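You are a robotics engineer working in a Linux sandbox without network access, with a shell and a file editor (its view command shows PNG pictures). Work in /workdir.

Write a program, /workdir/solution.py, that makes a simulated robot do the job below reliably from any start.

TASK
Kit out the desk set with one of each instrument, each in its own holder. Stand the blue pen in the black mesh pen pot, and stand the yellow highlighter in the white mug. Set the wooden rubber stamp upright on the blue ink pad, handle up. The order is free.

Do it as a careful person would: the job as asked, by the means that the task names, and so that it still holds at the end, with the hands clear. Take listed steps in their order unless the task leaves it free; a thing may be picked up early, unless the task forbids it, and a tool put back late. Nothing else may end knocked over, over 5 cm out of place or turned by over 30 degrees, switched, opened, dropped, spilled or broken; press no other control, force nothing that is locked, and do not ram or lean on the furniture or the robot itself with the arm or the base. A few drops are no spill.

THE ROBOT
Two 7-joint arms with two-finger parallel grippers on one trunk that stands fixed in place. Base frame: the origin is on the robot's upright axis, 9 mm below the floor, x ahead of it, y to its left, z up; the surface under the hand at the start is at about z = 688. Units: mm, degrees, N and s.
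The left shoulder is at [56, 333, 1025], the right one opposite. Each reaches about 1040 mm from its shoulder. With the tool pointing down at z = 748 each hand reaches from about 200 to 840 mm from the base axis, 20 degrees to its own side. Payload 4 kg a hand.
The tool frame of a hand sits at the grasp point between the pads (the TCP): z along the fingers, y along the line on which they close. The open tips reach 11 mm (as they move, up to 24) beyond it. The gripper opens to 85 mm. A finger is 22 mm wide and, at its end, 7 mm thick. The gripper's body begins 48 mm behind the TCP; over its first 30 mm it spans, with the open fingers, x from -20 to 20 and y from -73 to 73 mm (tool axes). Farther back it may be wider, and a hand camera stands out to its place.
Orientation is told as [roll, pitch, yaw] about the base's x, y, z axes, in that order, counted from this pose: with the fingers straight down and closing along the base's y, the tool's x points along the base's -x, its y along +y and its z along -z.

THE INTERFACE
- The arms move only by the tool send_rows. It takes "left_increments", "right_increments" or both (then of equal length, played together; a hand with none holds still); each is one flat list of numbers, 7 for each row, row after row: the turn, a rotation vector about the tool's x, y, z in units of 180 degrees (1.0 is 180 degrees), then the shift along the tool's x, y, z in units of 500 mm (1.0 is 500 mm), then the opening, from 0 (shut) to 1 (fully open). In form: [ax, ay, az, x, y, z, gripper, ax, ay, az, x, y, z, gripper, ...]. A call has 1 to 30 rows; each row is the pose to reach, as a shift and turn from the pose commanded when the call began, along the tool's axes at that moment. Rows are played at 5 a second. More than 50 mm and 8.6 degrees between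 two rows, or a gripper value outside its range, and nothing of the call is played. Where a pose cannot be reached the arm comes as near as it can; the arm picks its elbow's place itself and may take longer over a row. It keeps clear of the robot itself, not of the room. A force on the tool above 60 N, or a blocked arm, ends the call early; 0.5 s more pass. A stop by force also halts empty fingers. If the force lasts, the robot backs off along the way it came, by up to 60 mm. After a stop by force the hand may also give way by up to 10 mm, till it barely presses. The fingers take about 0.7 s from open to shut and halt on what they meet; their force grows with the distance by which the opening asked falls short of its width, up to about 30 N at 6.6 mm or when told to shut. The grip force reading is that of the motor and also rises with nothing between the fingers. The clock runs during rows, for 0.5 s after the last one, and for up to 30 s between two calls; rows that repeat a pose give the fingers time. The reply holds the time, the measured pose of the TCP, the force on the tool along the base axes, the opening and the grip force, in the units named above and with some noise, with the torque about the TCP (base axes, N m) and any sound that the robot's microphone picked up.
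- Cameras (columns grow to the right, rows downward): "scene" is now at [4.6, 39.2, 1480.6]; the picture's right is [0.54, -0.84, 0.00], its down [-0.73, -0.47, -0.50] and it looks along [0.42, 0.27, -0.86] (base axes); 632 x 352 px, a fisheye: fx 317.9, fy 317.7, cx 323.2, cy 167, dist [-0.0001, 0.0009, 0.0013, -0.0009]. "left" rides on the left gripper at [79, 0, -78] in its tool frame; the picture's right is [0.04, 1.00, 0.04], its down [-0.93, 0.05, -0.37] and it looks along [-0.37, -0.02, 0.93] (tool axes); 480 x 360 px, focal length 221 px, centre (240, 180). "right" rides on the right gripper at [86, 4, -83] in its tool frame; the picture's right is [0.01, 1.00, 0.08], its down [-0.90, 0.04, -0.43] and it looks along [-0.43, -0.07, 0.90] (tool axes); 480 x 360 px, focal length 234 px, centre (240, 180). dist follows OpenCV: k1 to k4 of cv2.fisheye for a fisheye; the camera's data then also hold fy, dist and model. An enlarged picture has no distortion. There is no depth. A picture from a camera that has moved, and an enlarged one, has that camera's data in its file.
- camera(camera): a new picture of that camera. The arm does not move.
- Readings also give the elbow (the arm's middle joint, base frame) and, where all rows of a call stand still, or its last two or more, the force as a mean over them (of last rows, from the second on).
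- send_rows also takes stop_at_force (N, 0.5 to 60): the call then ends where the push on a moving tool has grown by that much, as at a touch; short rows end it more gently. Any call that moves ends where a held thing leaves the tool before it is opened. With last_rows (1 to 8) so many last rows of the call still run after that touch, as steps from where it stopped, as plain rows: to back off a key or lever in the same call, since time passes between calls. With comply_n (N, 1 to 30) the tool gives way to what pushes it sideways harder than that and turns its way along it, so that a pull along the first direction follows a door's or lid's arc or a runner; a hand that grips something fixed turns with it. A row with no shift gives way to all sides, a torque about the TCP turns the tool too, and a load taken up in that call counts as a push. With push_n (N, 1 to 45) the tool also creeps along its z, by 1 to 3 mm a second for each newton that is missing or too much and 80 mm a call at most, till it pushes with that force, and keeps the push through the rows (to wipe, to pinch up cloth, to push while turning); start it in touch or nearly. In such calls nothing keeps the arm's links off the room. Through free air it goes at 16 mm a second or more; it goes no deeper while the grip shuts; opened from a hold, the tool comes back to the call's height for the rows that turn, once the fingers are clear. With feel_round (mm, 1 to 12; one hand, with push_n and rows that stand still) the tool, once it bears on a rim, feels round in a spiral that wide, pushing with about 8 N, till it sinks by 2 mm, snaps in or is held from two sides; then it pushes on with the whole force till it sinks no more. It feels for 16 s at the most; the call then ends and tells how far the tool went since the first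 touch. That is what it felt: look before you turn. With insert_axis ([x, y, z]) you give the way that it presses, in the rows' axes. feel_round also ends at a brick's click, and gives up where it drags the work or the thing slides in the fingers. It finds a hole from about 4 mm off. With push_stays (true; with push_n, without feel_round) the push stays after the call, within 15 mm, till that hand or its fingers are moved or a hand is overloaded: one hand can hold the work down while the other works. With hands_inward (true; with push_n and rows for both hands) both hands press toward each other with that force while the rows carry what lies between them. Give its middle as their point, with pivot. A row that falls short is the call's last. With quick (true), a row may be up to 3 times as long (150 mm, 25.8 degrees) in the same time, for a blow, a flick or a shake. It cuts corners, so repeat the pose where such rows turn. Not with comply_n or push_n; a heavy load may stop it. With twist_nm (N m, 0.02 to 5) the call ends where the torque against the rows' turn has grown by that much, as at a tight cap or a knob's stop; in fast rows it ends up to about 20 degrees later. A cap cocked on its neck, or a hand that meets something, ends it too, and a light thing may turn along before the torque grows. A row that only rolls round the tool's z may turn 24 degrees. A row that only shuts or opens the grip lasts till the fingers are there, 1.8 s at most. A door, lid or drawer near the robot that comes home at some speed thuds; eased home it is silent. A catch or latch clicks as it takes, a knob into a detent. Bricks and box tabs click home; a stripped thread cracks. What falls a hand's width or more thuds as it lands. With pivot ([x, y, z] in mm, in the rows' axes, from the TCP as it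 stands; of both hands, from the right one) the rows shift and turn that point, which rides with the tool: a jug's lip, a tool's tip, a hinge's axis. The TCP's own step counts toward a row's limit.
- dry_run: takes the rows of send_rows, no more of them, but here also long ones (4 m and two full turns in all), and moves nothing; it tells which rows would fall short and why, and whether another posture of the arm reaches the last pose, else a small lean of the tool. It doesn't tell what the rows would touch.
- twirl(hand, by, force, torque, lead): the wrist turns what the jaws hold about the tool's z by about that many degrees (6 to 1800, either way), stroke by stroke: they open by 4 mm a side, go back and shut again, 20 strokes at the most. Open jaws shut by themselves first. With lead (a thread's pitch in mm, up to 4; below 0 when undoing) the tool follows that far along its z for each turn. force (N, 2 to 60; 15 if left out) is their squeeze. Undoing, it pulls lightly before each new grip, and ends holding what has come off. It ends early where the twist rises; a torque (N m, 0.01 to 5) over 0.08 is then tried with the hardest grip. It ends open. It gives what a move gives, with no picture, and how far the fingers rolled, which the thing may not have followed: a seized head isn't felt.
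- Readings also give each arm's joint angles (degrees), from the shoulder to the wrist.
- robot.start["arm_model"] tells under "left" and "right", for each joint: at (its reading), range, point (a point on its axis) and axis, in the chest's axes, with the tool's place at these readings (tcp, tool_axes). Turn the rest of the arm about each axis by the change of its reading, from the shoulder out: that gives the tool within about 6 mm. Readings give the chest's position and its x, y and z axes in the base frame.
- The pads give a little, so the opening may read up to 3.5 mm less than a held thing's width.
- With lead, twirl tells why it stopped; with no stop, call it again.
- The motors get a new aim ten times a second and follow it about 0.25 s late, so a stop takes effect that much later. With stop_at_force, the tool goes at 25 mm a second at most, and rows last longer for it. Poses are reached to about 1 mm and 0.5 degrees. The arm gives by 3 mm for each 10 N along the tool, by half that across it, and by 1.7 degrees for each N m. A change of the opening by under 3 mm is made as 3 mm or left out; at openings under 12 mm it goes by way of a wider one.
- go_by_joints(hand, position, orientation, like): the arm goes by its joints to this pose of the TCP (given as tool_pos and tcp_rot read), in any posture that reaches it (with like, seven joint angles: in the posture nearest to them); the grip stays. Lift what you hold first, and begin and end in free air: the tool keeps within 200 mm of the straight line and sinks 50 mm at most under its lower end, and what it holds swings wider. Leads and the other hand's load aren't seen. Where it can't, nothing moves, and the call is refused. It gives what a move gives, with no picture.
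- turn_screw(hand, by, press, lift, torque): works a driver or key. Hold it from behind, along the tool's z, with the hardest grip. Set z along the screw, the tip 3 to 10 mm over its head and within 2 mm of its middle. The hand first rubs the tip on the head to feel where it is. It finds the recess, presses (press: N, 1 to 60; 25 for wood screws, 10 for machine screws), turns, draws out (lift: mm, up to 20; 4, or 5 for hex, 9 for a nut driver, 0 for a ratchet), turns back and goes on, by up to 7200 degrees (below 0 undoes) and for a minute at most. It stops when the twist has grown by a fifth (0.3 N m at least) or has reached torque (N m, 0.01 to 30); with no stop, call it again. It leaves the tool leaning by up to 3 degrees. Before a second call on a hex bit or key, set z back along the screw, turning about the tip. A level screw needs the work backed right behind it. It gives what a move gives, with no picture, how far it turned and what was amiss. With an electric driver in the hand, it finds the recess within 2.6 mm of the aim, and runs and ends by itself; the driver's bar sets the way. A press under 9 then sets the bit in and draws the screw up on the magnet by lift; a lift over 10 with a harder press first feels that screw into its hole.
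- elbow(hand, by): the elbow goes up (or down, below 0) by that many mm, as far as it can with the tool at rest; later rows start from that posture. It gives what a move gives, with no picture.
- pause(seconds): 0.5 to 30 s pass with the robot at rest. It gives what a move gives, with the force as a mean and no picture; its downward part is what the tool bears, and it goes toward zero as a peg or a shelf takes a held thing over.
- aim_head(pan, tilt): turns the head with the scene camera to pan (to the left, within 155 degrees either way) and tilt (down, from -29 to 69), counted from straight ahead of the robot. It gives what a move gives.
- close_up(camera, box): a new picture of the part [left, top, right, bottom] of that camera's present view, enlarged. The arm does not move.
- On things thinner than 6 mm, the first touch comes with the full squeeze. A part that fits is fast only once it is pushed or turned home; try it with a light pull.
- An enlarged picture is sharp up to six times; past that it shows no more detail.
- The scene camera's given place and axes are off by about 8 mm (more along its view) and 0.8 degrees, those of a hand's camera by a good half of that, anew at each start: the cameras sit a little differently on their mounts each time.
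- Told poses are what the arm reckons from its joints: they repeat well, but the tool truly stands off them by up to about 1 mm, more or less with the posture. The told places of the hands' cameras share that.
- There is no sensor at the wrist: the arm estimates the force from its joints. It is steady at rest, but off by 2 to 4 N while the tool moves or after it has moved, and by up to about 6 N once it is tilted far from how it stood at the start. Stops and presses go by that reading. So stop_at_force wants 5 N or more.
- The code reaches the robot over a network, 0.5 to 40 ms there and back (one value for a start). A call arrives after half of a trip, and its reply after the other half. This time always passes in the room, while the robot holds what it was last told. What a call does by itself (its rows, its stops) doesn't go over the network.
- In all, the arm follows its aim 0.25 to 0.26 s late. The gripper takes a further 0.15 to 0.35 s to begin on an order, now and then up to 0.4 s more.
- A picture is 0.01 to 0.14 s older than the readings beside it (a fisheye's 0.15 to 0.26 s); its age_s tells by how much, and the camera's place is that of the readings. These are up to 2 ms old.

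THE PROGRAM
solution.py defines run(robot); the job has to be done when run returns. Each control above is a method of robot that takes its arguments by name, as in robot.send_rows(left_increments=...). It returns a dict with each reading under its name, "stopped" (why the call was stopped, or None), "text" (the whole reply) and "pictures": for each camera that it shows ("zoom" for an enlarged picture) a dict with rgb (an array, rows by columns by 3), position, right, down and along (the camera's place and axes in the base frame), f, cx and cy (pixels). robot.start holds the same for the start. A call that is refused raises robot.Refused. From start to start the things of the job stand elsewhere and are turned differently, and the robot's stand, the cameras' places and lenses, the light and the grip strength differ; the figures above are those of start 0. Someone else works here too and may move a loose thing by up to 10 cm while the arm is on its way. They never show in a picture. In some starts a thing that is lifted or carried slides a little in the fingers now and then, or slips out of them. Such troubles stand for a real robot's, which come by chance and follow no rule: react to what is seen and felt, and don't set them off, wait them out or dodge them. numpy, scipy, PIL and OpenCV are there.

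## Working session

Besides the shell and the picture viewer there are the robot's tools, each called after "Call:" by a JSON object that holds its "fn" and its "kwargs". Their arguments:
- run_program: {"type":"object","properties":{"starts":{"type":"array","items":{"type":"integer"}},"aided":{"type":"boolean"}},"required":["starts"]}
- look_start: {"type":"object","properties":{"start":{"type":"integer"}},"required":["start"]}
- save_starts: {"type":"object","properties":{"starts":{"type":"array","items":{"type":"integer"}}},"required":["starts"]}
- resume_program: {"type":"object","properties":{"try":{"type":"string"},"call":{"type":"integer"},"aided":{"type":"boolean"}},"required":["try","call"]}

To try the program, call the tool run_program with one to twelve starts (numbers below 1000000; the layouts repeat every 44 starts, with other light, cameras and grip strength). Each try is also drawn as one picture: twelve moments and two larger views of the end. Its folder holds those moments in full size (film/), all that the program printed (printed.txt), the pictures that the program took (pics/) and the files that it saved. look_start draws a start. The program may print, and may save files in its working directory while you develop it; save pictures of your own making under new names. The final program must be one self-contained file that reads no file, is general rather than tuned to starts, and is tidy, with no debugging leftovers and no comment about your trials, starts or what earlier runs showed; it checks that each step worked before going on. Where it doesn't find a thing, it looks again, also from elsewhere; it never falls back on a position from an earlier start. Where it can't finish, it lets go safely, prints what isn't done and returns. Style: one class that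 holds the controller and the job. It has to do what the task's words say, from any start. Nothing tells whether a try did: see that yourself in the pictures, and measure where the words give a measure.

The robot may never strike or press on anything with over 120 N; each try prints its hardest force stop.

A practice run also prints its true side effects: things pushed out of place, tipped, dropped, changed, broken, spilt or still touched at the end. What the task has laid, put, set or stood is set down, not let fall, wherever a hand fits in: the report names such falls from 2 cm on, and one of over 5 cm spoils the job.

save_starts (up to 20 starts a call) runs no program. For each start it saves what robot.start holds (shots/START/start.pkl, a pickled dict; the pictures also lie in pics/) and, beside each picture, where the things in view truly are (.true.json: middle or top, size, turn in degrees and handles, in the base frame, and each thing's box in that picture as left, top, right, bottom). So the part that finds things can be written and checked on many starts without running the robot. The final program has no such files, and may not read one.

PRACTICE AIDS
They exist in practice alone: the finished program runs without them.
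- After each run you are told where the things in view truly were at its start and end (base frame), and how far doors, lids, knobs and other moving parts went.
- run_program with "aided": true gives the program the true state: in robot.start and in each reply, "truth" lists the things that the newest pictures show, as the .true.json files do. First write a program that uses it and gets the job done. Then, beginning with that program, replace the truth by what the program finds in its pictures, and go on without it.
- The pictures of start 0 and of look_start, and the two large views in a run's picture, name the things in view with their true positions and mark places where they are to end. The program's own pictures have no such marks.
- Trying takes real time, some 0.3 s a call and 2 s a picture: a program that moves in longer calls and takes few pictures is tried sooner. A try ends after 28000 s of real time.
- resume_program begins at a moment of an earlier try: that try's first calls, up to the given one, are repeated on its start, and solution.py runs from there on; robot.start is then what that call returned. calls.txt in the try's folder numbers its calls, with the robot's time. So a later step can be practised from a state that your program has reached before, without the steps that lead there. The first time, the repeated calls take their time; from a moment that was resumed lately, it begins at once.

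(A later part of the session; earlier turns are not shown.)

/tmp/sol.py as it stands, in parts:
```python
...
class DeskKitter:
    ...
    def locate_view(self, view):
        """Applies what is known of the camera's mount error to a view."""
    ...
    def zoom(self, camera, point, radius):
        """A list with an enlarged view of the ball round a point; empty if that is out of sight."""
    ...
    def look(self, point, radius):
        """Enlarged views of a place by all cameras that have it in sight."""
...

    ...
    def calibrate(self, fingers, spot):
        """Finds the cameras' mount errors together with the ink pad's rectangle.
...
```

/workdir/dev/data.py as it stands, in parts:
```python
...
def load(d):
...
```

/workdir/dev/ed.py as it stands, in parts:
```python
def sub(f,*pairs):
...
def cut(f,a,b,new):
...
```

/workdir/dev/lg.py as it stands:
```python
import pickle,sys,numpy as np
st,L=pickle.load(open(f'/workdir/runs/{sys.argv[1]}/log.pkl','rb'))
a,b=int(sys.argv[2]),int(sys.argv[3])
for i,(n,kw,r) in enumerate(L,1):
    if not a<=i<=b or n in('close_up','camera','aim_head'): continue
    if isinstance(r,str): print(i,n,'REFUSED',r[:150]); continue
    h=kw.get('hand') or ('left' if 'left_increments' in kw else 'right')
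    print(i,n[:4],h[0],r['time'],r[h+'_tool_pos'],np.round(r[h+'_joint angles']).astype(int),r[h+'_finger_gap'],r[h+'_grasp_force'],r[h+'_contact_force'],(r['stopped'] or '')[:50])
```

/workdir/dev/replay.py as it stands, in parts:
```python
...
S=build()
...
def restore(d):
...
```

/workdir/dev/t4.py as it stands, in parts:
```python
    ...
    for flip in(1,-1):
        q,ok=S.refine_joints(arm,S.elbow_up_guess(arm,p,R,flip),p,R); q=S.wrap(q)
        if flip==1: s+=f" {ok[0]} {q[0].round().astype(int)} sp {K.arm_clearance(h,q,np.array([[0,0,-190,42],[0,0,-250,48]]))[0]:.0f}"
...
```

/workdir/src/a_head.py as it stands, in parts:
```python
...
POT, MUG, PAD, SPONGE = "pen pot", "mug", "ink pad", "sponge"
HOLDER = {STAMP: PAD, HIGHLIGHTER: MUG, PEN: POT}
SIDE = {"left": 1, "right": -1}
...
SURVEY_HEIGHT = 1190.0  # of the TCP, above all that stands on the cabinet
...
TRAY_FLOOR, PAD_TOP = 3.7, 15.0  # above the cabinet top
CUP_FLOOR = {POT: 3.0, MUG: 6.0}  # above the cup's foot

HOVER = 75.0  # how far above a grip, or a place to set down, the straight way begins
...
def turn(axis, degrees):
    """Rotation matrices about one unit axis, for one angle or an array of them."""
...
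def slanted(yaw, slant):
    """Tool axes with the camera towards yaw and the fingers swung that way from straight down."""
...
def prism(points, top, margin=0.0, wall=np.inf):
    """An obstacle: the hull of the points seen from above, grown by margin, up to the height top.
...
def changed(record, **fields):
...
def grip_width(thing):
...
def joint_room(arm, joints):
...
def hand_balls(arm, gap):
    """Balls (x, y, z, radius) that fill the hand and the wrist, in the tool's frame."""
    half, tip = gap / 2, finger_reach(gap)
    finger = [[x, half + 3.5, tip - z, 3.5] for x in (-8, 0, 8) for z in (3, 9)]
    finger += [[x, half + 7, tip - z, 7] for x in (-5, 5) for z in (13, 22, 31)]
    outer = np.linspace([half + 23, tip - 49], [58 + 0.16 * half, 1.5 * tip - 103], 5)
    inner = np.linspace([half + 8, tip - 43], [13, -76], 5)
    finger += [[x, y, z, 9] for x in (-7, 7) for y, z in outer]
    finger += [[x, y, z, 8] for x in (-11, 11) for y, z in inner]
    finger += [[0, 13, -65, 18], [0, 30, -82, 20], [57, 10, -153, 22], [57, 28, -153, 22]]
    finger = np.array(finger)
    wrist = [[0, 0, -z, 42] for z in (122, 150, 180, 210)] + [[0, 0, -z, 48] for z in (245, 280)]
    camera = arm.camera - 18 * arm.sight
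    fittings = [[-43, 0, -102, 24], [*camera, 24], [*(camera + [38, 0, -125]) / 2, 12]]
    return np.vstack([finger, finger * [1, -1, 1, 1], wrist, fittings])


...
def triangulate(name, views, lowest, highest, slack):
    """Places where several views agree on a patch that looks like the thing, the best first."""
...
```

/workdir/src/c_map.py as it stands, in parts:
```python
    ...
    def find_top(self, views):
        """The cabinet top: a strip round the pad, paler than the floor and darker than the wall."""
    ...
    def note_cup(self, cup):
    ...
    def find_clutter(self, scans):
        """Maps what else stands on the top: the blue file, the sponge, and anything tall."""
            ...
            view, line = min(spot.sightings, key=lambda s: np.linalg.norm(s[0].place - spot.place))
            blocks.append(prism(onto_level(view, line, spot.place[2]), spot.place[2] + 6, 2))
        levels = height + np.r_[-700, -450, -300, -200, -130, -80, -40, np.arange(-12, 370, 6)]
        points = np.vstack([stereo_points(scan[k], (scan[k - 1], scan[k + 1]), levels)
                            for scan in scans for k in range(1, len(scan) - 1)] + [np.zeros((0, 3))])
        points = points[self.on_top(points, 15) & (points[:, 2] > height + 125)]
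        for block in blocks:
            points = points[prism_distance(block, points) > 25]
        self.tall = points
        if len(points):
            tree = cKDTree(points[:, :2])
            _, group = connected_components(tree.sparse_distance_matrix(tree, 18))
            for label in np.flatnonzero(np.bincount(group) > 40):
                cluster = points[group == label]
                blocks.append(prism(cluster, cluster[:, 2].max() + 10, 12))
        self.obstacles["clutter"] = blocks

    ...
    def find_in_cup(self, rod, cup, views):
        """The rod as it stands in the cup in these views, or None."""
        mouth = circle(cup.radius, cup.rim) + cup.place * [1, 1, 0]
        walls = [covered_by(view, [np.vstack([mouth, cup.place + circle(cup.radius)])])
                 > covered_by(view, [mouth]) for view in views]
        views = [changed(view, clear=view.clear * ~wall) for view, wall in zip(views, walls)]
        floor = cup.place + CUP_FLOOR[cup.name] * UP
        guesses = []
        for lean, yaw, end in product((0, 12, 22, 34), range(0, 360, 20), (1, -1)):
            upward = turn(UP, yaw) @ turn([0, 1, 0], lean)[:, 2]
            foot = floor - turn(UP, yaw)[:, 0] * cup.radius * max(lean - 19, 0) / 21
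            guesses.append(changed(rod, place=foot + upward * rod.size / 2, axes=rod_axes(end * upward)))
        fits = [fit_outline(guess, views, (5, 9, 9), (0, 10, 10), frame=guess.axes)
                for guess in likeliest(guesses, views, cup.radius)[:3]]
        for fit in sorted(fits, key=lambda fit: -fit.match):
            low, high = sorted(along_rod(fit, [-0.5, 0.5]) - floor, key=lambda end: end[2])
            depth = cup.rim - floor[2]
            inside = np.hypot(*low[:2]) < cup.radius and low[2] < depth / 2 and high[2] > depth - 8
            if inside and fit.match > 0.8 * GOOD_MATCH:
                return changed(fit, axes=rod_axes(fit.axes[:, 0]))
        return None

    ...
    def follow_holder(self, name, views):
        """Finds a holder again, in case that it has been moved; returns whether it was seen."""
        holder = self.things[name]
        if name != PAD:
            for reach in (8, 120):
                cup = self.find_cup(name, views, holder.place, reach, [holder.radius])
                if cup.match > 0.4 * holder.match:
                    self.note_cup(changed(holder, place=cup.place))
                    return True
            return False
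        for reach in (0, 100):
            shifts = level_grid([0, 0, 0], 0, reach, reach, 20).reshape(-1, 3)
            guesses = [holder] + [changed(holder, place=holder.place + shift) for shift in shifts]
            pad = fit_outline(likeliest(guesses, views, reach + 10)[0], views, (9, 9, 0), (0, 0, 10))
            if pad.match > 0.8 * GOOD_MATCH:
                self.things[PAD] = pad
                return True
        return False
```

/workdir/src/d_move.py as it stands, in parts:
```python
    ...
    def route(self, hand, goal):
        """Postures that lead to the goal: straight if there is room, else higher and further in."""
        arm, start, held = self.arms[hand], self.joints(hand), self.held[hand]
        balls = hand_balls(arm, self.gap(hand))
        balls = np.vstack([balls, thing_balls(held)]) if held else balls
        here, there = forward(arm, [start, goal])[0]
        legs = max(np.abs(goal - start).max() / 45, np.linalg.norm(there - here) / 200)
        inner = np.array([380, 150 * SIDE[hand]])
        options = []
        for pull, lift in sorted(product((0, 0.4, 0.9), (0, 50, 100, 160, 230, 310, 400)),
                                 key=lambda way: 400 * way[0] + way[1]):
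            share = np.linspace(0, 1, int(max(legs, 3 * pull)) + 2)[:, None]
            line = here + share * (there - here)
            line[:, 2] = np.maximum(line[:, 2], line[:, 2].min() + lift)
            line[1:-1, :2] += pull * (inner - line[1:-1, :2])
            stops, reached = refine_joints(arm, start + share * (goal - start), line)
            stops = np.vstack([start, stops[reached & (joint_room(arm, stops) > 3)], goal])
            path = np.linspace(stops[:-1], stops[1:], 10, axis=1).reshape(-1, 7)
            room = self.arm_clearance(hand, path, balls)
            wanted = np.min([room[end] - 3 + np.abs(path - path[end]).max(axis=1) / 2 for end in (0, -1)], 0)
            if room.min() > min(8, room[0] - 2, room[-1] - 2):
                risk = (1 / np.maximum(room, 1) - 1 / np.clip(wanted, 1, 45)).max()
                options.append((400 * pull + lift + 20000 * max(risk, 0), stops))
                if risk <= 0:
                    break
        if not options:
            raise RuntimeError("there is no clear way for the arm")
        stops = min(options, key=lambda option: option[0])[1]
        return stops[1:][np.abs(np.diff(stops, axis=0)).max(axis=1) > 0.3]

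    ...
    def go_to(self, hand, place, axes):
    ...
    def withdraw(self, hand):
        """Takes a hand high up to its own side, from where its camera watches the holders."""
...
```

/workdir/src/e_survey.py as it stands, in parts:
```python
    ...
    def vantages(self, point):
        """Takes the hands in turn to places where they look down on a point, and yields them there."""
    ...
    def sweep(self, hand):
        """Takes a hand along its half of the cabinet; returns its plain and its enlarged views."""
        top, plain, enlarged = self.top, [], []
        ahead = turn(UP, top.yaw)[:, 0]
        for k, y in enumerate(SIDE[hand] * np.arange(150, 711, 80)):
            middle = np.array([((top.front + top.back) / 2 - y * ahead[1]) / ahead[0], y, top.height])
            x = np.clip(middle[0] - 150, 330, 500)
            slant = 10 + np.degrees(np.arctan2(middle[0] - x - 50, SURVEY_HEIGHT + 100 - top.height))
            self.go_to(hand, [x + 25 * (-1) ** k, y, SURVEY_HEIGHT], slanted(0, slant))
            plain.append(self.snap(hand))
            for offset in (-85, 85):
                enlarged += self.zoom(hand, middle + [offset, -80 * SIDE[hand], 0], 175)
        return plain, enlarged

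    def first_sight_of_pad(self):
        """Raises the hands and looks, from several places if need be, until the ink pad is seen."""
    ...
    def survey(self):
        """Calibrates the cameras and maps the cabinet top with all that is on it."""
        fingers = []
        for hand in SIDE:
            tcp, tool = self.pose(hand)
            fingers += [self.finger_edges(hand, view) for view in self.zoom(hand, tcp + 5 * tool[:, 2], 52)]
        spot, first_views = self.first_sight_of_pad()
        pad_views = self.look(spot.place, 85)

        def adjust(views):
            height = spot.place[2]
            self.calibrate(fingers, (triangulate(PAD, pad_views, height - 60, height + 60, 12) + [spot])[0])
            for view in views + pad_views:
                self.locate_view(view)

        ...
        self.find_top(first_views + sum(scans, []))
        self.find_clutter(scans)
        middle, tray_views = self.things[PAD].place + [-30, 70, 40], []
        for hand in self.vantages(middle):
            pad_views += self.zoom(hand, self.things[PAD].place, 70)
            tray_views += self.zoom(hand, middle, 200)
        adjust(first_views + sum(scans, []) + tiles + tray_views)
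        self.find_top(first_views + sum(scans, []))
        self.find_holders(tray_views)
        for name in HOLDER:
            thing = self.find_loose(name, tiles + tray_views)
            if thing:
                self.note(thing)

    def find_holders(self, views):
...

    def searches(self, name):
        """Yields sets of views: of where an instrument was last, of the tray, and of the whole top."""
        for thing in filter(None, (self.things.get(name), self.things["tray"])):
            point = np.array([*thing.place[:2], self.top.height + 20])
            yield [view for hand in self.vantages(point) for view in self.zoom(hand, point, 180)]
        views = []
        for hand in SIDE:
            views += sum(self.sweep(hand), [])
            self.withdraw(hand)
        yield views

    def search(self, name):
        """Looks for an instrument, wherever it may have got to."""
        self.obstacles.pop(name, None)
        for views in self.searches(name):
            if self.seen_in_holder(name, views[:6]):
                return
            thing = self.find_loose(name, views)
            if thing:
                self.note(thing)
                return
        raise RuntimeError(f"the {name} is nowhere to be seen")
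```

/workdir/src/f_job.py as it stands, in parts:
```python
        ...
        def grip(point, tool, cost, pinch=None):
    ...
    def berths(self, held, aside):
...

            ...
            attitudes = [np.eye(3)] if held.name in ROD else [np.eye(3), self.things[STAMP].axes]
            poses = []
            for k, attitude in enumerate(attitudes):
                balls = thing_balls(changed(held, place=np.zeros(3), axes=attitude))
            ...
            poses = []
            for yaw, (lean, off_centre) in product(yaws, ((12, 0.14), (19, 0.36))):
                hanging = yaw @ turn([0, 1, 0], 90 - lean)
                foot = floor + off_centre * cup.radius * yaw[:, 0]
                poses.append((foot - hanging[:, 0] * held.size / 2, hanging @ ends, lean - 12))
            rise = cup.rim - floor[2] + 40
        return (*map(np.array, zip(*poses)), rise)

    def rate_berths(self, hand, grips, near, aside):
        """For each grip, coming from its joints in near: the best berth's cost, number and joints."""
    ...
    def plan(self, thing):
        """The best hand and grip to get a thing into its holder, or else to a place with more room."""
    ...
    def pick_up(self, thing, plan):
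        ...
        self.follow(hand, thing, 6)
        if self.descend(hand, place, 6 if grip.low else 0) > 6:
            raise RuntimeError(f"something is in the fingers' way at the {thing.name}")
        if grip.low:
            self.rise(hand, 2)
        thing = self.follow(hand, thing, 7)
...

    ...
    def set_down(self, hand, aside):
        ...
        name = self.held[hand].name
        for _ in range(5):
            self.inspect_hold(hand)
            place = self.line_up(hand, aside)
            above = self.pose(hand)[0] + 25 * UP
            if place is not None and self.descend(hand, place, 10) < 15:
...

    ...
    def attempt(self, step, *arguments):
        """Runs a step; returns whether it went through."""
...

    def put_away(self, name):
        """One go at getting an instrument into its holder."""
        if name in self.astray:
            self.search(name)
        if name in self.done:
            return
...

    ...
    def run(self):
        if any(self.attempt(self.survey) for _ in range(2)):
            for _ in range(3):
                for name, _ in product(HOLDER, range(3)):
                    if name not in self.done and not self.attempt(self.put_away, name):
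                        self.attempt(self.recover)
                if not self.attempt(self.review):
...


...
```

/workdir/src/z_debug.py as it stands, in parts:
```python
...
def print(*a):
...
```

```bash
cd /workdir && python3 dev/lg.py 015_start3 368 384; python3 dev/lg.py 015_start3 500 506;python3 dev/lg.py 015_start3 580 586; python3 dev/lg.py 015_start3 633 640; python3 dev/lg.py 015_start5 286 292; python3 dev/lg.py 015_start5 368 374;  python3 dev/lg.py 015_start2 251 256
```

```text
368 send l 459.8 [445.6, 63.4, 832.5] [  58   40    2  104   44   50 -129] 32.3 0.1 [0.6, 0.5, 1.1] 
370 send l 461.8 [447.2, 63.5, 807.3] [  58   44    4  104   46   46 -133] 32.3 0.1 [0.1, 0.1, 1.2] 
372 send l 466.4 [447.2, 63.3, 786.4] [  59   46    5  104   47   44 -135] 32.3 0.2 [-0.5, -0.3, 1.9] stopped in row 20 (left hand): the force on the to
373 send l 467.3 [447.3, 63.1, 788.8] [  59   46    5  105   46   44 -135] 32.3 0.0 [0.8, 1.1, 1.0] 
375 send l 469.1 [447.3, 63.0, 788.8] [  59   46    5  104   46   45 -135] 9.5 41.6 [0.5, 0.8, 1.4] 
376 send l 471.4 [446.6, 63.5, 863.8] [  58   37    3  102   42   53 -126] 9.5 42.1 [-0.9, 1.1, -1.3] 
382 go_b l 475.5 [447.0, 64.2, 1093.3] [  58    5    3  106   42   53 -126] 9.5 41.7 [0.1, 1.1, -1.1] 
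383 go_b l 476.9 [445.4, 47.7, 1088.4] [  56    7    3  102   36   53 -124] 0.0 30.4 [-1.0, -0.8, 0.6] stopped (left hand): the held thing left the tool;
384 paus r 478.9 [379.7, -500.4, 1219.8] [-49  -2  -1  82 -23  90  66] 85.3 0.1 [-0.7, -0.2, -0.6] 
500 send l 693.9 [531.0, 26.7, 808.3] [ 16  51  -4  81 -30  56 116] 32.6 0.1 [-0.4, 1.1, 2.3] 
502 send l 698.6 [531.0, 26.3, 787.0] [ 16  53  -4  82 -30  53 117] 32.6 0.3 [0.8, 0.6, 4.5] stopped in row 20 (left hand): the force on the to
503 send l 699.5 [530.9, 26.3, 789.5] [ 16  52  -4  82 -30  53 117] 32.6 0.1 [1.6, 1.4, 2.7] 
505 send l 701.3 [530.9, 26.3, 789.5] [ 16  52  -4  82 -30  53 117] 13.3 41.5 [1.5, 1.4, 2.7] 
506 send l 703.3 [530.8, 27.1, 862.3] [ 16  46  -4  79 -28  61 112] 0.0 33.8 [1.0, 0.9, 1.0] stopped in row 8 (left hand): the held thing left 
580 send l 827.5 [526.3, 34.8, 808.0] [ 19  48  -3  84 -23  51 106] 32.6 0.1 [-0.3, -0.3, 1.8] 
582 send l 832.2 [526.1, 35.1, 787.0] [ 19  50  -4  85 -23  48 107] 32.6 0.0 [0.3, 0.8, 3.6] stopped in row 21 (left hand): the force on the to
583 send l 833.1 [526.0, 35.1, 788.9] [ 19  49  -4  85 -23  48 107] 32.6 0.0 [-0.2, 1.0, 2.3] 
585 send l 835.1 [526.0, 35.1, 788.9] [ 19  49  -4  85 -23  48 107] 12.9 41.7 [-0.2, 1.1, 2.2] 
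586 send l 836.7 [526.1, 35.2, 846.2] [ 19  44  -4  83 -21  55 104] 0.0 34.0 [0.0, 0.7, 0.9] stopped in row 7 (left hand): the held thing left 
633 send l 922.2 [534.0, 32.6, 807.1] [ 19  49  -4  82 -22  52 107] 32.6 0.1 [-2.2, 1.3, 3.9] 
635 send l 926.7 [534.2, 32.9, 786.8] [ 19  51  -4  82 -22  50 107] 32.6 0.6 [-1.7, 0.1, 6.8] stopped in row 20 (left hand): the force on the to
636 send l 927.6 [534.5, 33.8, 789.1] [ 19  50  -4  82 -22  50 107] 32.6 0.0 [-2.1, 0.6, 4.0] 
638 send l 929.6 [534.6, 33.8, 789.1] [ 19  51  -4  82 -22  51 107] 12.9 41.9 [-2.4, 0.2, 3.6] 
639 send l 931.9 [534.1, 34.0, 863.8] [ 19  44  -4  79 -20  60 103] 12.9 42.0 [-1.6, 1.2, 1.3] 
286 send l 343.2 [511.8, 303.0, 749.6] [ -5  45   4 135  34 -36  -3] 31.2 0.1 [-0.6, -0.8, 3.7] 
288 send l 348.0 [511.7, 302.5, 729.1] [ -5  49   5 135  33 -40  -1] 31.2 0.1 [-0.5, -0.5, 2.6] stopped in row 21 (left hand): the force on the to
289 send l 348.9 [511.2, 302.7, 730.9] [ -5  49   5 135  33 -39  -1] 31.2 0.1 [0.1, -0.4, 1.7] 
291 send l 350.8 [511.3, 302.7, 730.8] [ -5  49   5 135  33 -39  -1] 8.8 30.2 [-0.1, -0.3, 1.8] 
292 send l 353.0 [511.4, 303.1, 806.0] [-10  35  -2 135  41 -24 -10] 0.0 22.9 [-0.4, -1.3, 2.1] stopped in row 9 (left hand): the held thing left 
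368 send l 497.0 [509.2, 308.8, 750.0] [ -7  45   4 135  37 -36  -4] 31.2 0.1 [0.0, -0.9, 2.7] 
370 send l 501.6 [510.0, 308.5, 729.0] [ -6  49   5 135  35 -40  -2] 31.2 0.1 [0.9, -1.3, 2.7] stopped in row 20 (left hand): the force on the to
371 send l 502.5 [510.2, 308.7, 730.9] [ -6  49   5 135  35 -39  -2] 31.2 0.1 [0.2, -1.2, 0.7] 
373 send l 504.5 [510.2, 308.6, 731.0] [ -6  49   5 135  35 -39  -2] 8.8 29.7 [0.3, -1.2, 0.8] 
374 send l 506.8 [510.3, 309.6, 805.6] [-12  35  -3 135  44 -25 -11] 8.8 29.6 [-1.3, -0.1, 1.4] 
251 send l 278.5 [518.9, 327.3, 801.3] [  10   52    1   78   14   73 -155] 32.6 0.0 [0.1, 0.5, -0.4] stopped in row 22 (left hand): the force on the to
252 send l 279.4 [519.1, 327.2, 803.7] [  10   52    1   78   14   73 -155] 32.6 0.0 [0.3, 0.4, -1.8] 
254 send l 281.6 [519.1, 327.1, 803.7] [  10   52    1   78   14   73 -155] 12.9 69.6 [0.1, 0.2, -1.5] 
255 send l 283.9 [519.1, 327.7, 878.8] [  10   46    1   75   13   82 -152] 12.9 70.5 [-0.5, 0.7, -2.3] 
```

```bash
cd /workdir/dev && cat > e1.py <<'E'
from ed import *
sub('a_head.py',
("""CUP_FLOOR = {POT: 3.0, MUG: 6.0}  # above the cup's foot
""","""CUP_FLOOR, CUP_WALL = {POT: 3.0, MUG: 6.0}, {POT: 2.5, MUG: 4.5}  # thicknesses
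"""),
("""    finger += [[x, half + 7, tip - z, 7] for x in (-5, 5) for z in (13, 22, 31)]
""","""    finger += [[x, half + y, tip - z, 7] for x in (-5, 5)
               for y, z in ((7, 13), (7, 22), (7, 31), (10, 25), (13, 37))]
"""))
sub('c_map.py',
("""        self.tall = points
""",""),
("""            for label in np.flatnonzero(np.bincount(group) > 40):
                cluster = points[group == label]
                blocks.append(prism(cluster, cluster[:, 2].max() + 10, 12))
""","""            clusters = [points[group == label] for label in np.flatnonzero(np.bincount(group) > 60)]
            blocks += [prism(cluster, cluster[:, 2].max() + 20, 12) for cluster in clusters
                       if cluster[:, 2].min() < height + 260]
"""),
("""                if cup.match > 0.4 * holder.match:
                    self.note_cup(changed(holder, place=cup.place))
                    return True
""","""                if cup.match > 0.4 * holder.match:
                    if np.linalg.norm(cup.place - holder.place) > 6:
                        self.note_cup(changed(holder, place=cup.place))
                    return True
"""))
sub('d_move.py',
("""            stops = np.vstack([start, stops[reached & (joint_room(arm, stops) > 3)], goal])
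""","""            sound = reached & (joint_room(arm, stops) > 3) & (np.abs(stops[:, 5]) > 10)
            stops = np.vstack([start, stops[sound], goal])
"""))
sub('e_survey.py',
("np.arange(150, 711, 80)","np.arange(150, 791, 80)"),
("""            self.go_to(hand, [x + 25 * (-1) ** k, y, SURVEY_HEIGHT], slanted(0, slant))
""","""            place = [x + 25 * (-1) ** k, y, SURVEY_HEIGHT]
            if not self.attempt(self.go_to, hand, place, slanted(0, slant)):
                continue
"""))
cut('e_survey.py',"        spot, first_views = self.first_sight_of_pad()","        self.find_holders(tray_views)","""        spot, wide_views = self.first_sight_of_pad()
        pad_views, tray_views, tiles, scans = self.look(spot.place, 85), [], [], []

        def adjust():
            height = spot.place[2]
            spots = triangulate(PAD, pad_views, height - 60, height + 60, 12)
            self.calibrate(fingers, spots[0] if spots else spot)
            for view in wide_views + pad_views + tray_views + tiles:
                self.locate_view(view)
            self.find_top(wide_views)

        adjust()
        for hand in SIDE:
            plain, enlarged = self.sweep(hand)
            scans.append(plain)
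            wide_views += plain
            tiles += enlarged
            self.withdraw(hand)
            pad_views += self.zoom(hand, self.things[PAD].place, 75)
        adjust()
        self.find_clutter(scans)
        middle = self.things[PAD].place + [-30, 70, 40]
        for hand in self.vantages(middle):
            pad_views += self.zoom(hand, self.things[PAD].place, 70)
            tray_views += self.zoom(hand, middle, 200)
        adjust()
""")
cut('e_survey.py',"    def searches(self, name):","        views = []\n        for hand in SIDE:",'''    def searches(self, name, glance):
        """Yields sets of views: of where an instrument was last, of the tray, and of the whole top.

        With glance, the first set is taken from where the hands are.
        """
        points = [np.array([*thing.place[:2], self.top.height + 20])
                  for thing in (self.things.get(name), self.things["tray"]) if thing]
        if glance:
            yield self.look(points[0], 170)
        for point in points:
            yield [view for hand in self.vantages(point) for view in self.zoom(hand, point, 180)]
''')
sub('e_survey.py',("def search(self, name):","def search(self, name, glance=False):"),("self.searches(name):","self.searches(name, glance):"))
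sub('f_job.py',
("""            for yaw, (lean, off_centre) in product(yaws, ((12, 0.14), (19, 0.36))):
                hanging = yaw @ turn([0, 1, 0], 90 - lean)
                foot = floor + off_centre * cup.radius * yaw[:, 0]
                poses.append((foot - hanging[:, 0] * held.size / 2, hanging @ ends, lean - 12))
            rise = cup.rim - floor[2] + 40
""","""            for yaw, (lean, off_rim) in product(yaws, ((11, 3), (11, 11), (17, 3), (19, 11))):
                hanging = yaw @ turn([0, 1, 0], 90 - lean)
                foot = floor + (depth * np.tan(np.radians(lean)) - leeway + off_rim) * yaw[:, 0]
                poses.append((foot - hanging[:, 0] * held.size / 2, hanging @ ends,
                              lean + off_rim - 14))
            rise = depth + 40
"""),
("""            poses = []
            for yaw, (lean""","""            depth = cup.rim - floor[2]
            leeway = cup.radius - CUP_WALL[cup.name] - grip_width(held) / 2
            poses = []
            for yaw, (lean"""),
("6 if grip.low else 0) > 6","12 if grip.low else 0) > 7"),
("self.rise(hand, 2)","self.rise(hand, 1.5)"),
("""    def put_away(self, name):
        \"\"\"One go at getting an instrument into its holder.\"\"\"
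        if name in self.astray:
            self.search(name)
""","""    def put_away(self, name, glance):
        \"\"\"One go at getting an instrument into its holder.\"\"\"
        if name in self.astray:
            self.search(name, glance)
"""),
("""            for _ in range(3):
                for name, _ in product(HOLDER, range(3)):
                    if name not in self.done and not self.attempt(self.put_away, name):
""","""            for _ in range(5):
                for name, glance in product(HOLDER, (True, True, False)):
                    if name not in self.done and not self.attempt(self.put_away, name, glance):
"""))
E
python3 e1.py && sed -i 's/elbow_up_guess(arm,p,R,flip)/elbow_up_guess(arm,p,R,0,flip)/' t4.py && cat > t7.py <<'E'
from replay import *
for k in sys.argv[1:]:
    K=restore(pickle.load(open(f'/workdir/maps/{k}.pkl','rb'))); K.obstacles['clutter']=[b for b in K.obstacles['clutter'] if b.top-K.top.height<325 or abs(b.top-K.top.height-355)<18 and np.ptp(b.outline,axis=0).max()>200]
    o=k
    for n in S.HOLDER:
        t=time.time()
        try: p=K.plan(K.things[n])
        except RuntimeError as e: o+=' | '+str(e); continue
        c,b,_=K.rate_berths(p.hand,[p.grip],[p.joints],p.aside)
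        o+=f" | {n[:3]} {p.hand[0]} {p.cost:.0f} g{p.grip.cost:.1f} {'ASIDE' if p.aside else ''} b{b[0]%4} {time.time()-t:.1f}s"; K.obstacles.pop(n)
    print(o)
E
python3 t7.py 0 1 2 3 4 5 6 7 8; ./mk.sh
```

```text
0 | sta l 12 g0.0  b0 2.5s | hig l 34 g1.5  b0 3.3s | pen l 31 g1.8  b0 1.8s
1 | sta l 12 g0.0  b0 2.4s | hig l 31 g1.5  b0 4.2s | pen l 27 g1.5  b0 4.4s
2 | sta l 14 g1.5  b0 2.2s | hig r 34 g1.5  b0 3.1s | pen l 25 g0.9  b0 4.8s
3 | sta r 15 g0.0  b0 1.9s | hig r 43 g4.1  b1 0.8s | pen l 22 g0.0  b0 6.1s
4 | sta l 22 g4.2  b0 1.4s | hig l 32 g1.5  b0 2.1s | pen l 38 g2.6  b0 1.8s
5 | sta r 16 g1.5  b0 2.3s | hig l 35 g1.5  b0 2.9s | pen l 36 g2.4  b0 1.7s
6 | sta l 15 g1.5  b0 3.0s | hig r 38 g0.9  b0 2.2s | pen l 27 g0.9  b0 6.4s
7 | sta l 13 g0.0  b0 2.9s | hig r 41 g0.9  b0 1.9s | pen r 28 g1.8  b0 3.1s
8 | sta l 12 g0.0  b0 2.1s | hig l 32 g2.4  b0 4.0s | pen l 31 g1.8  b0 2.8s
1686 solution.py
```

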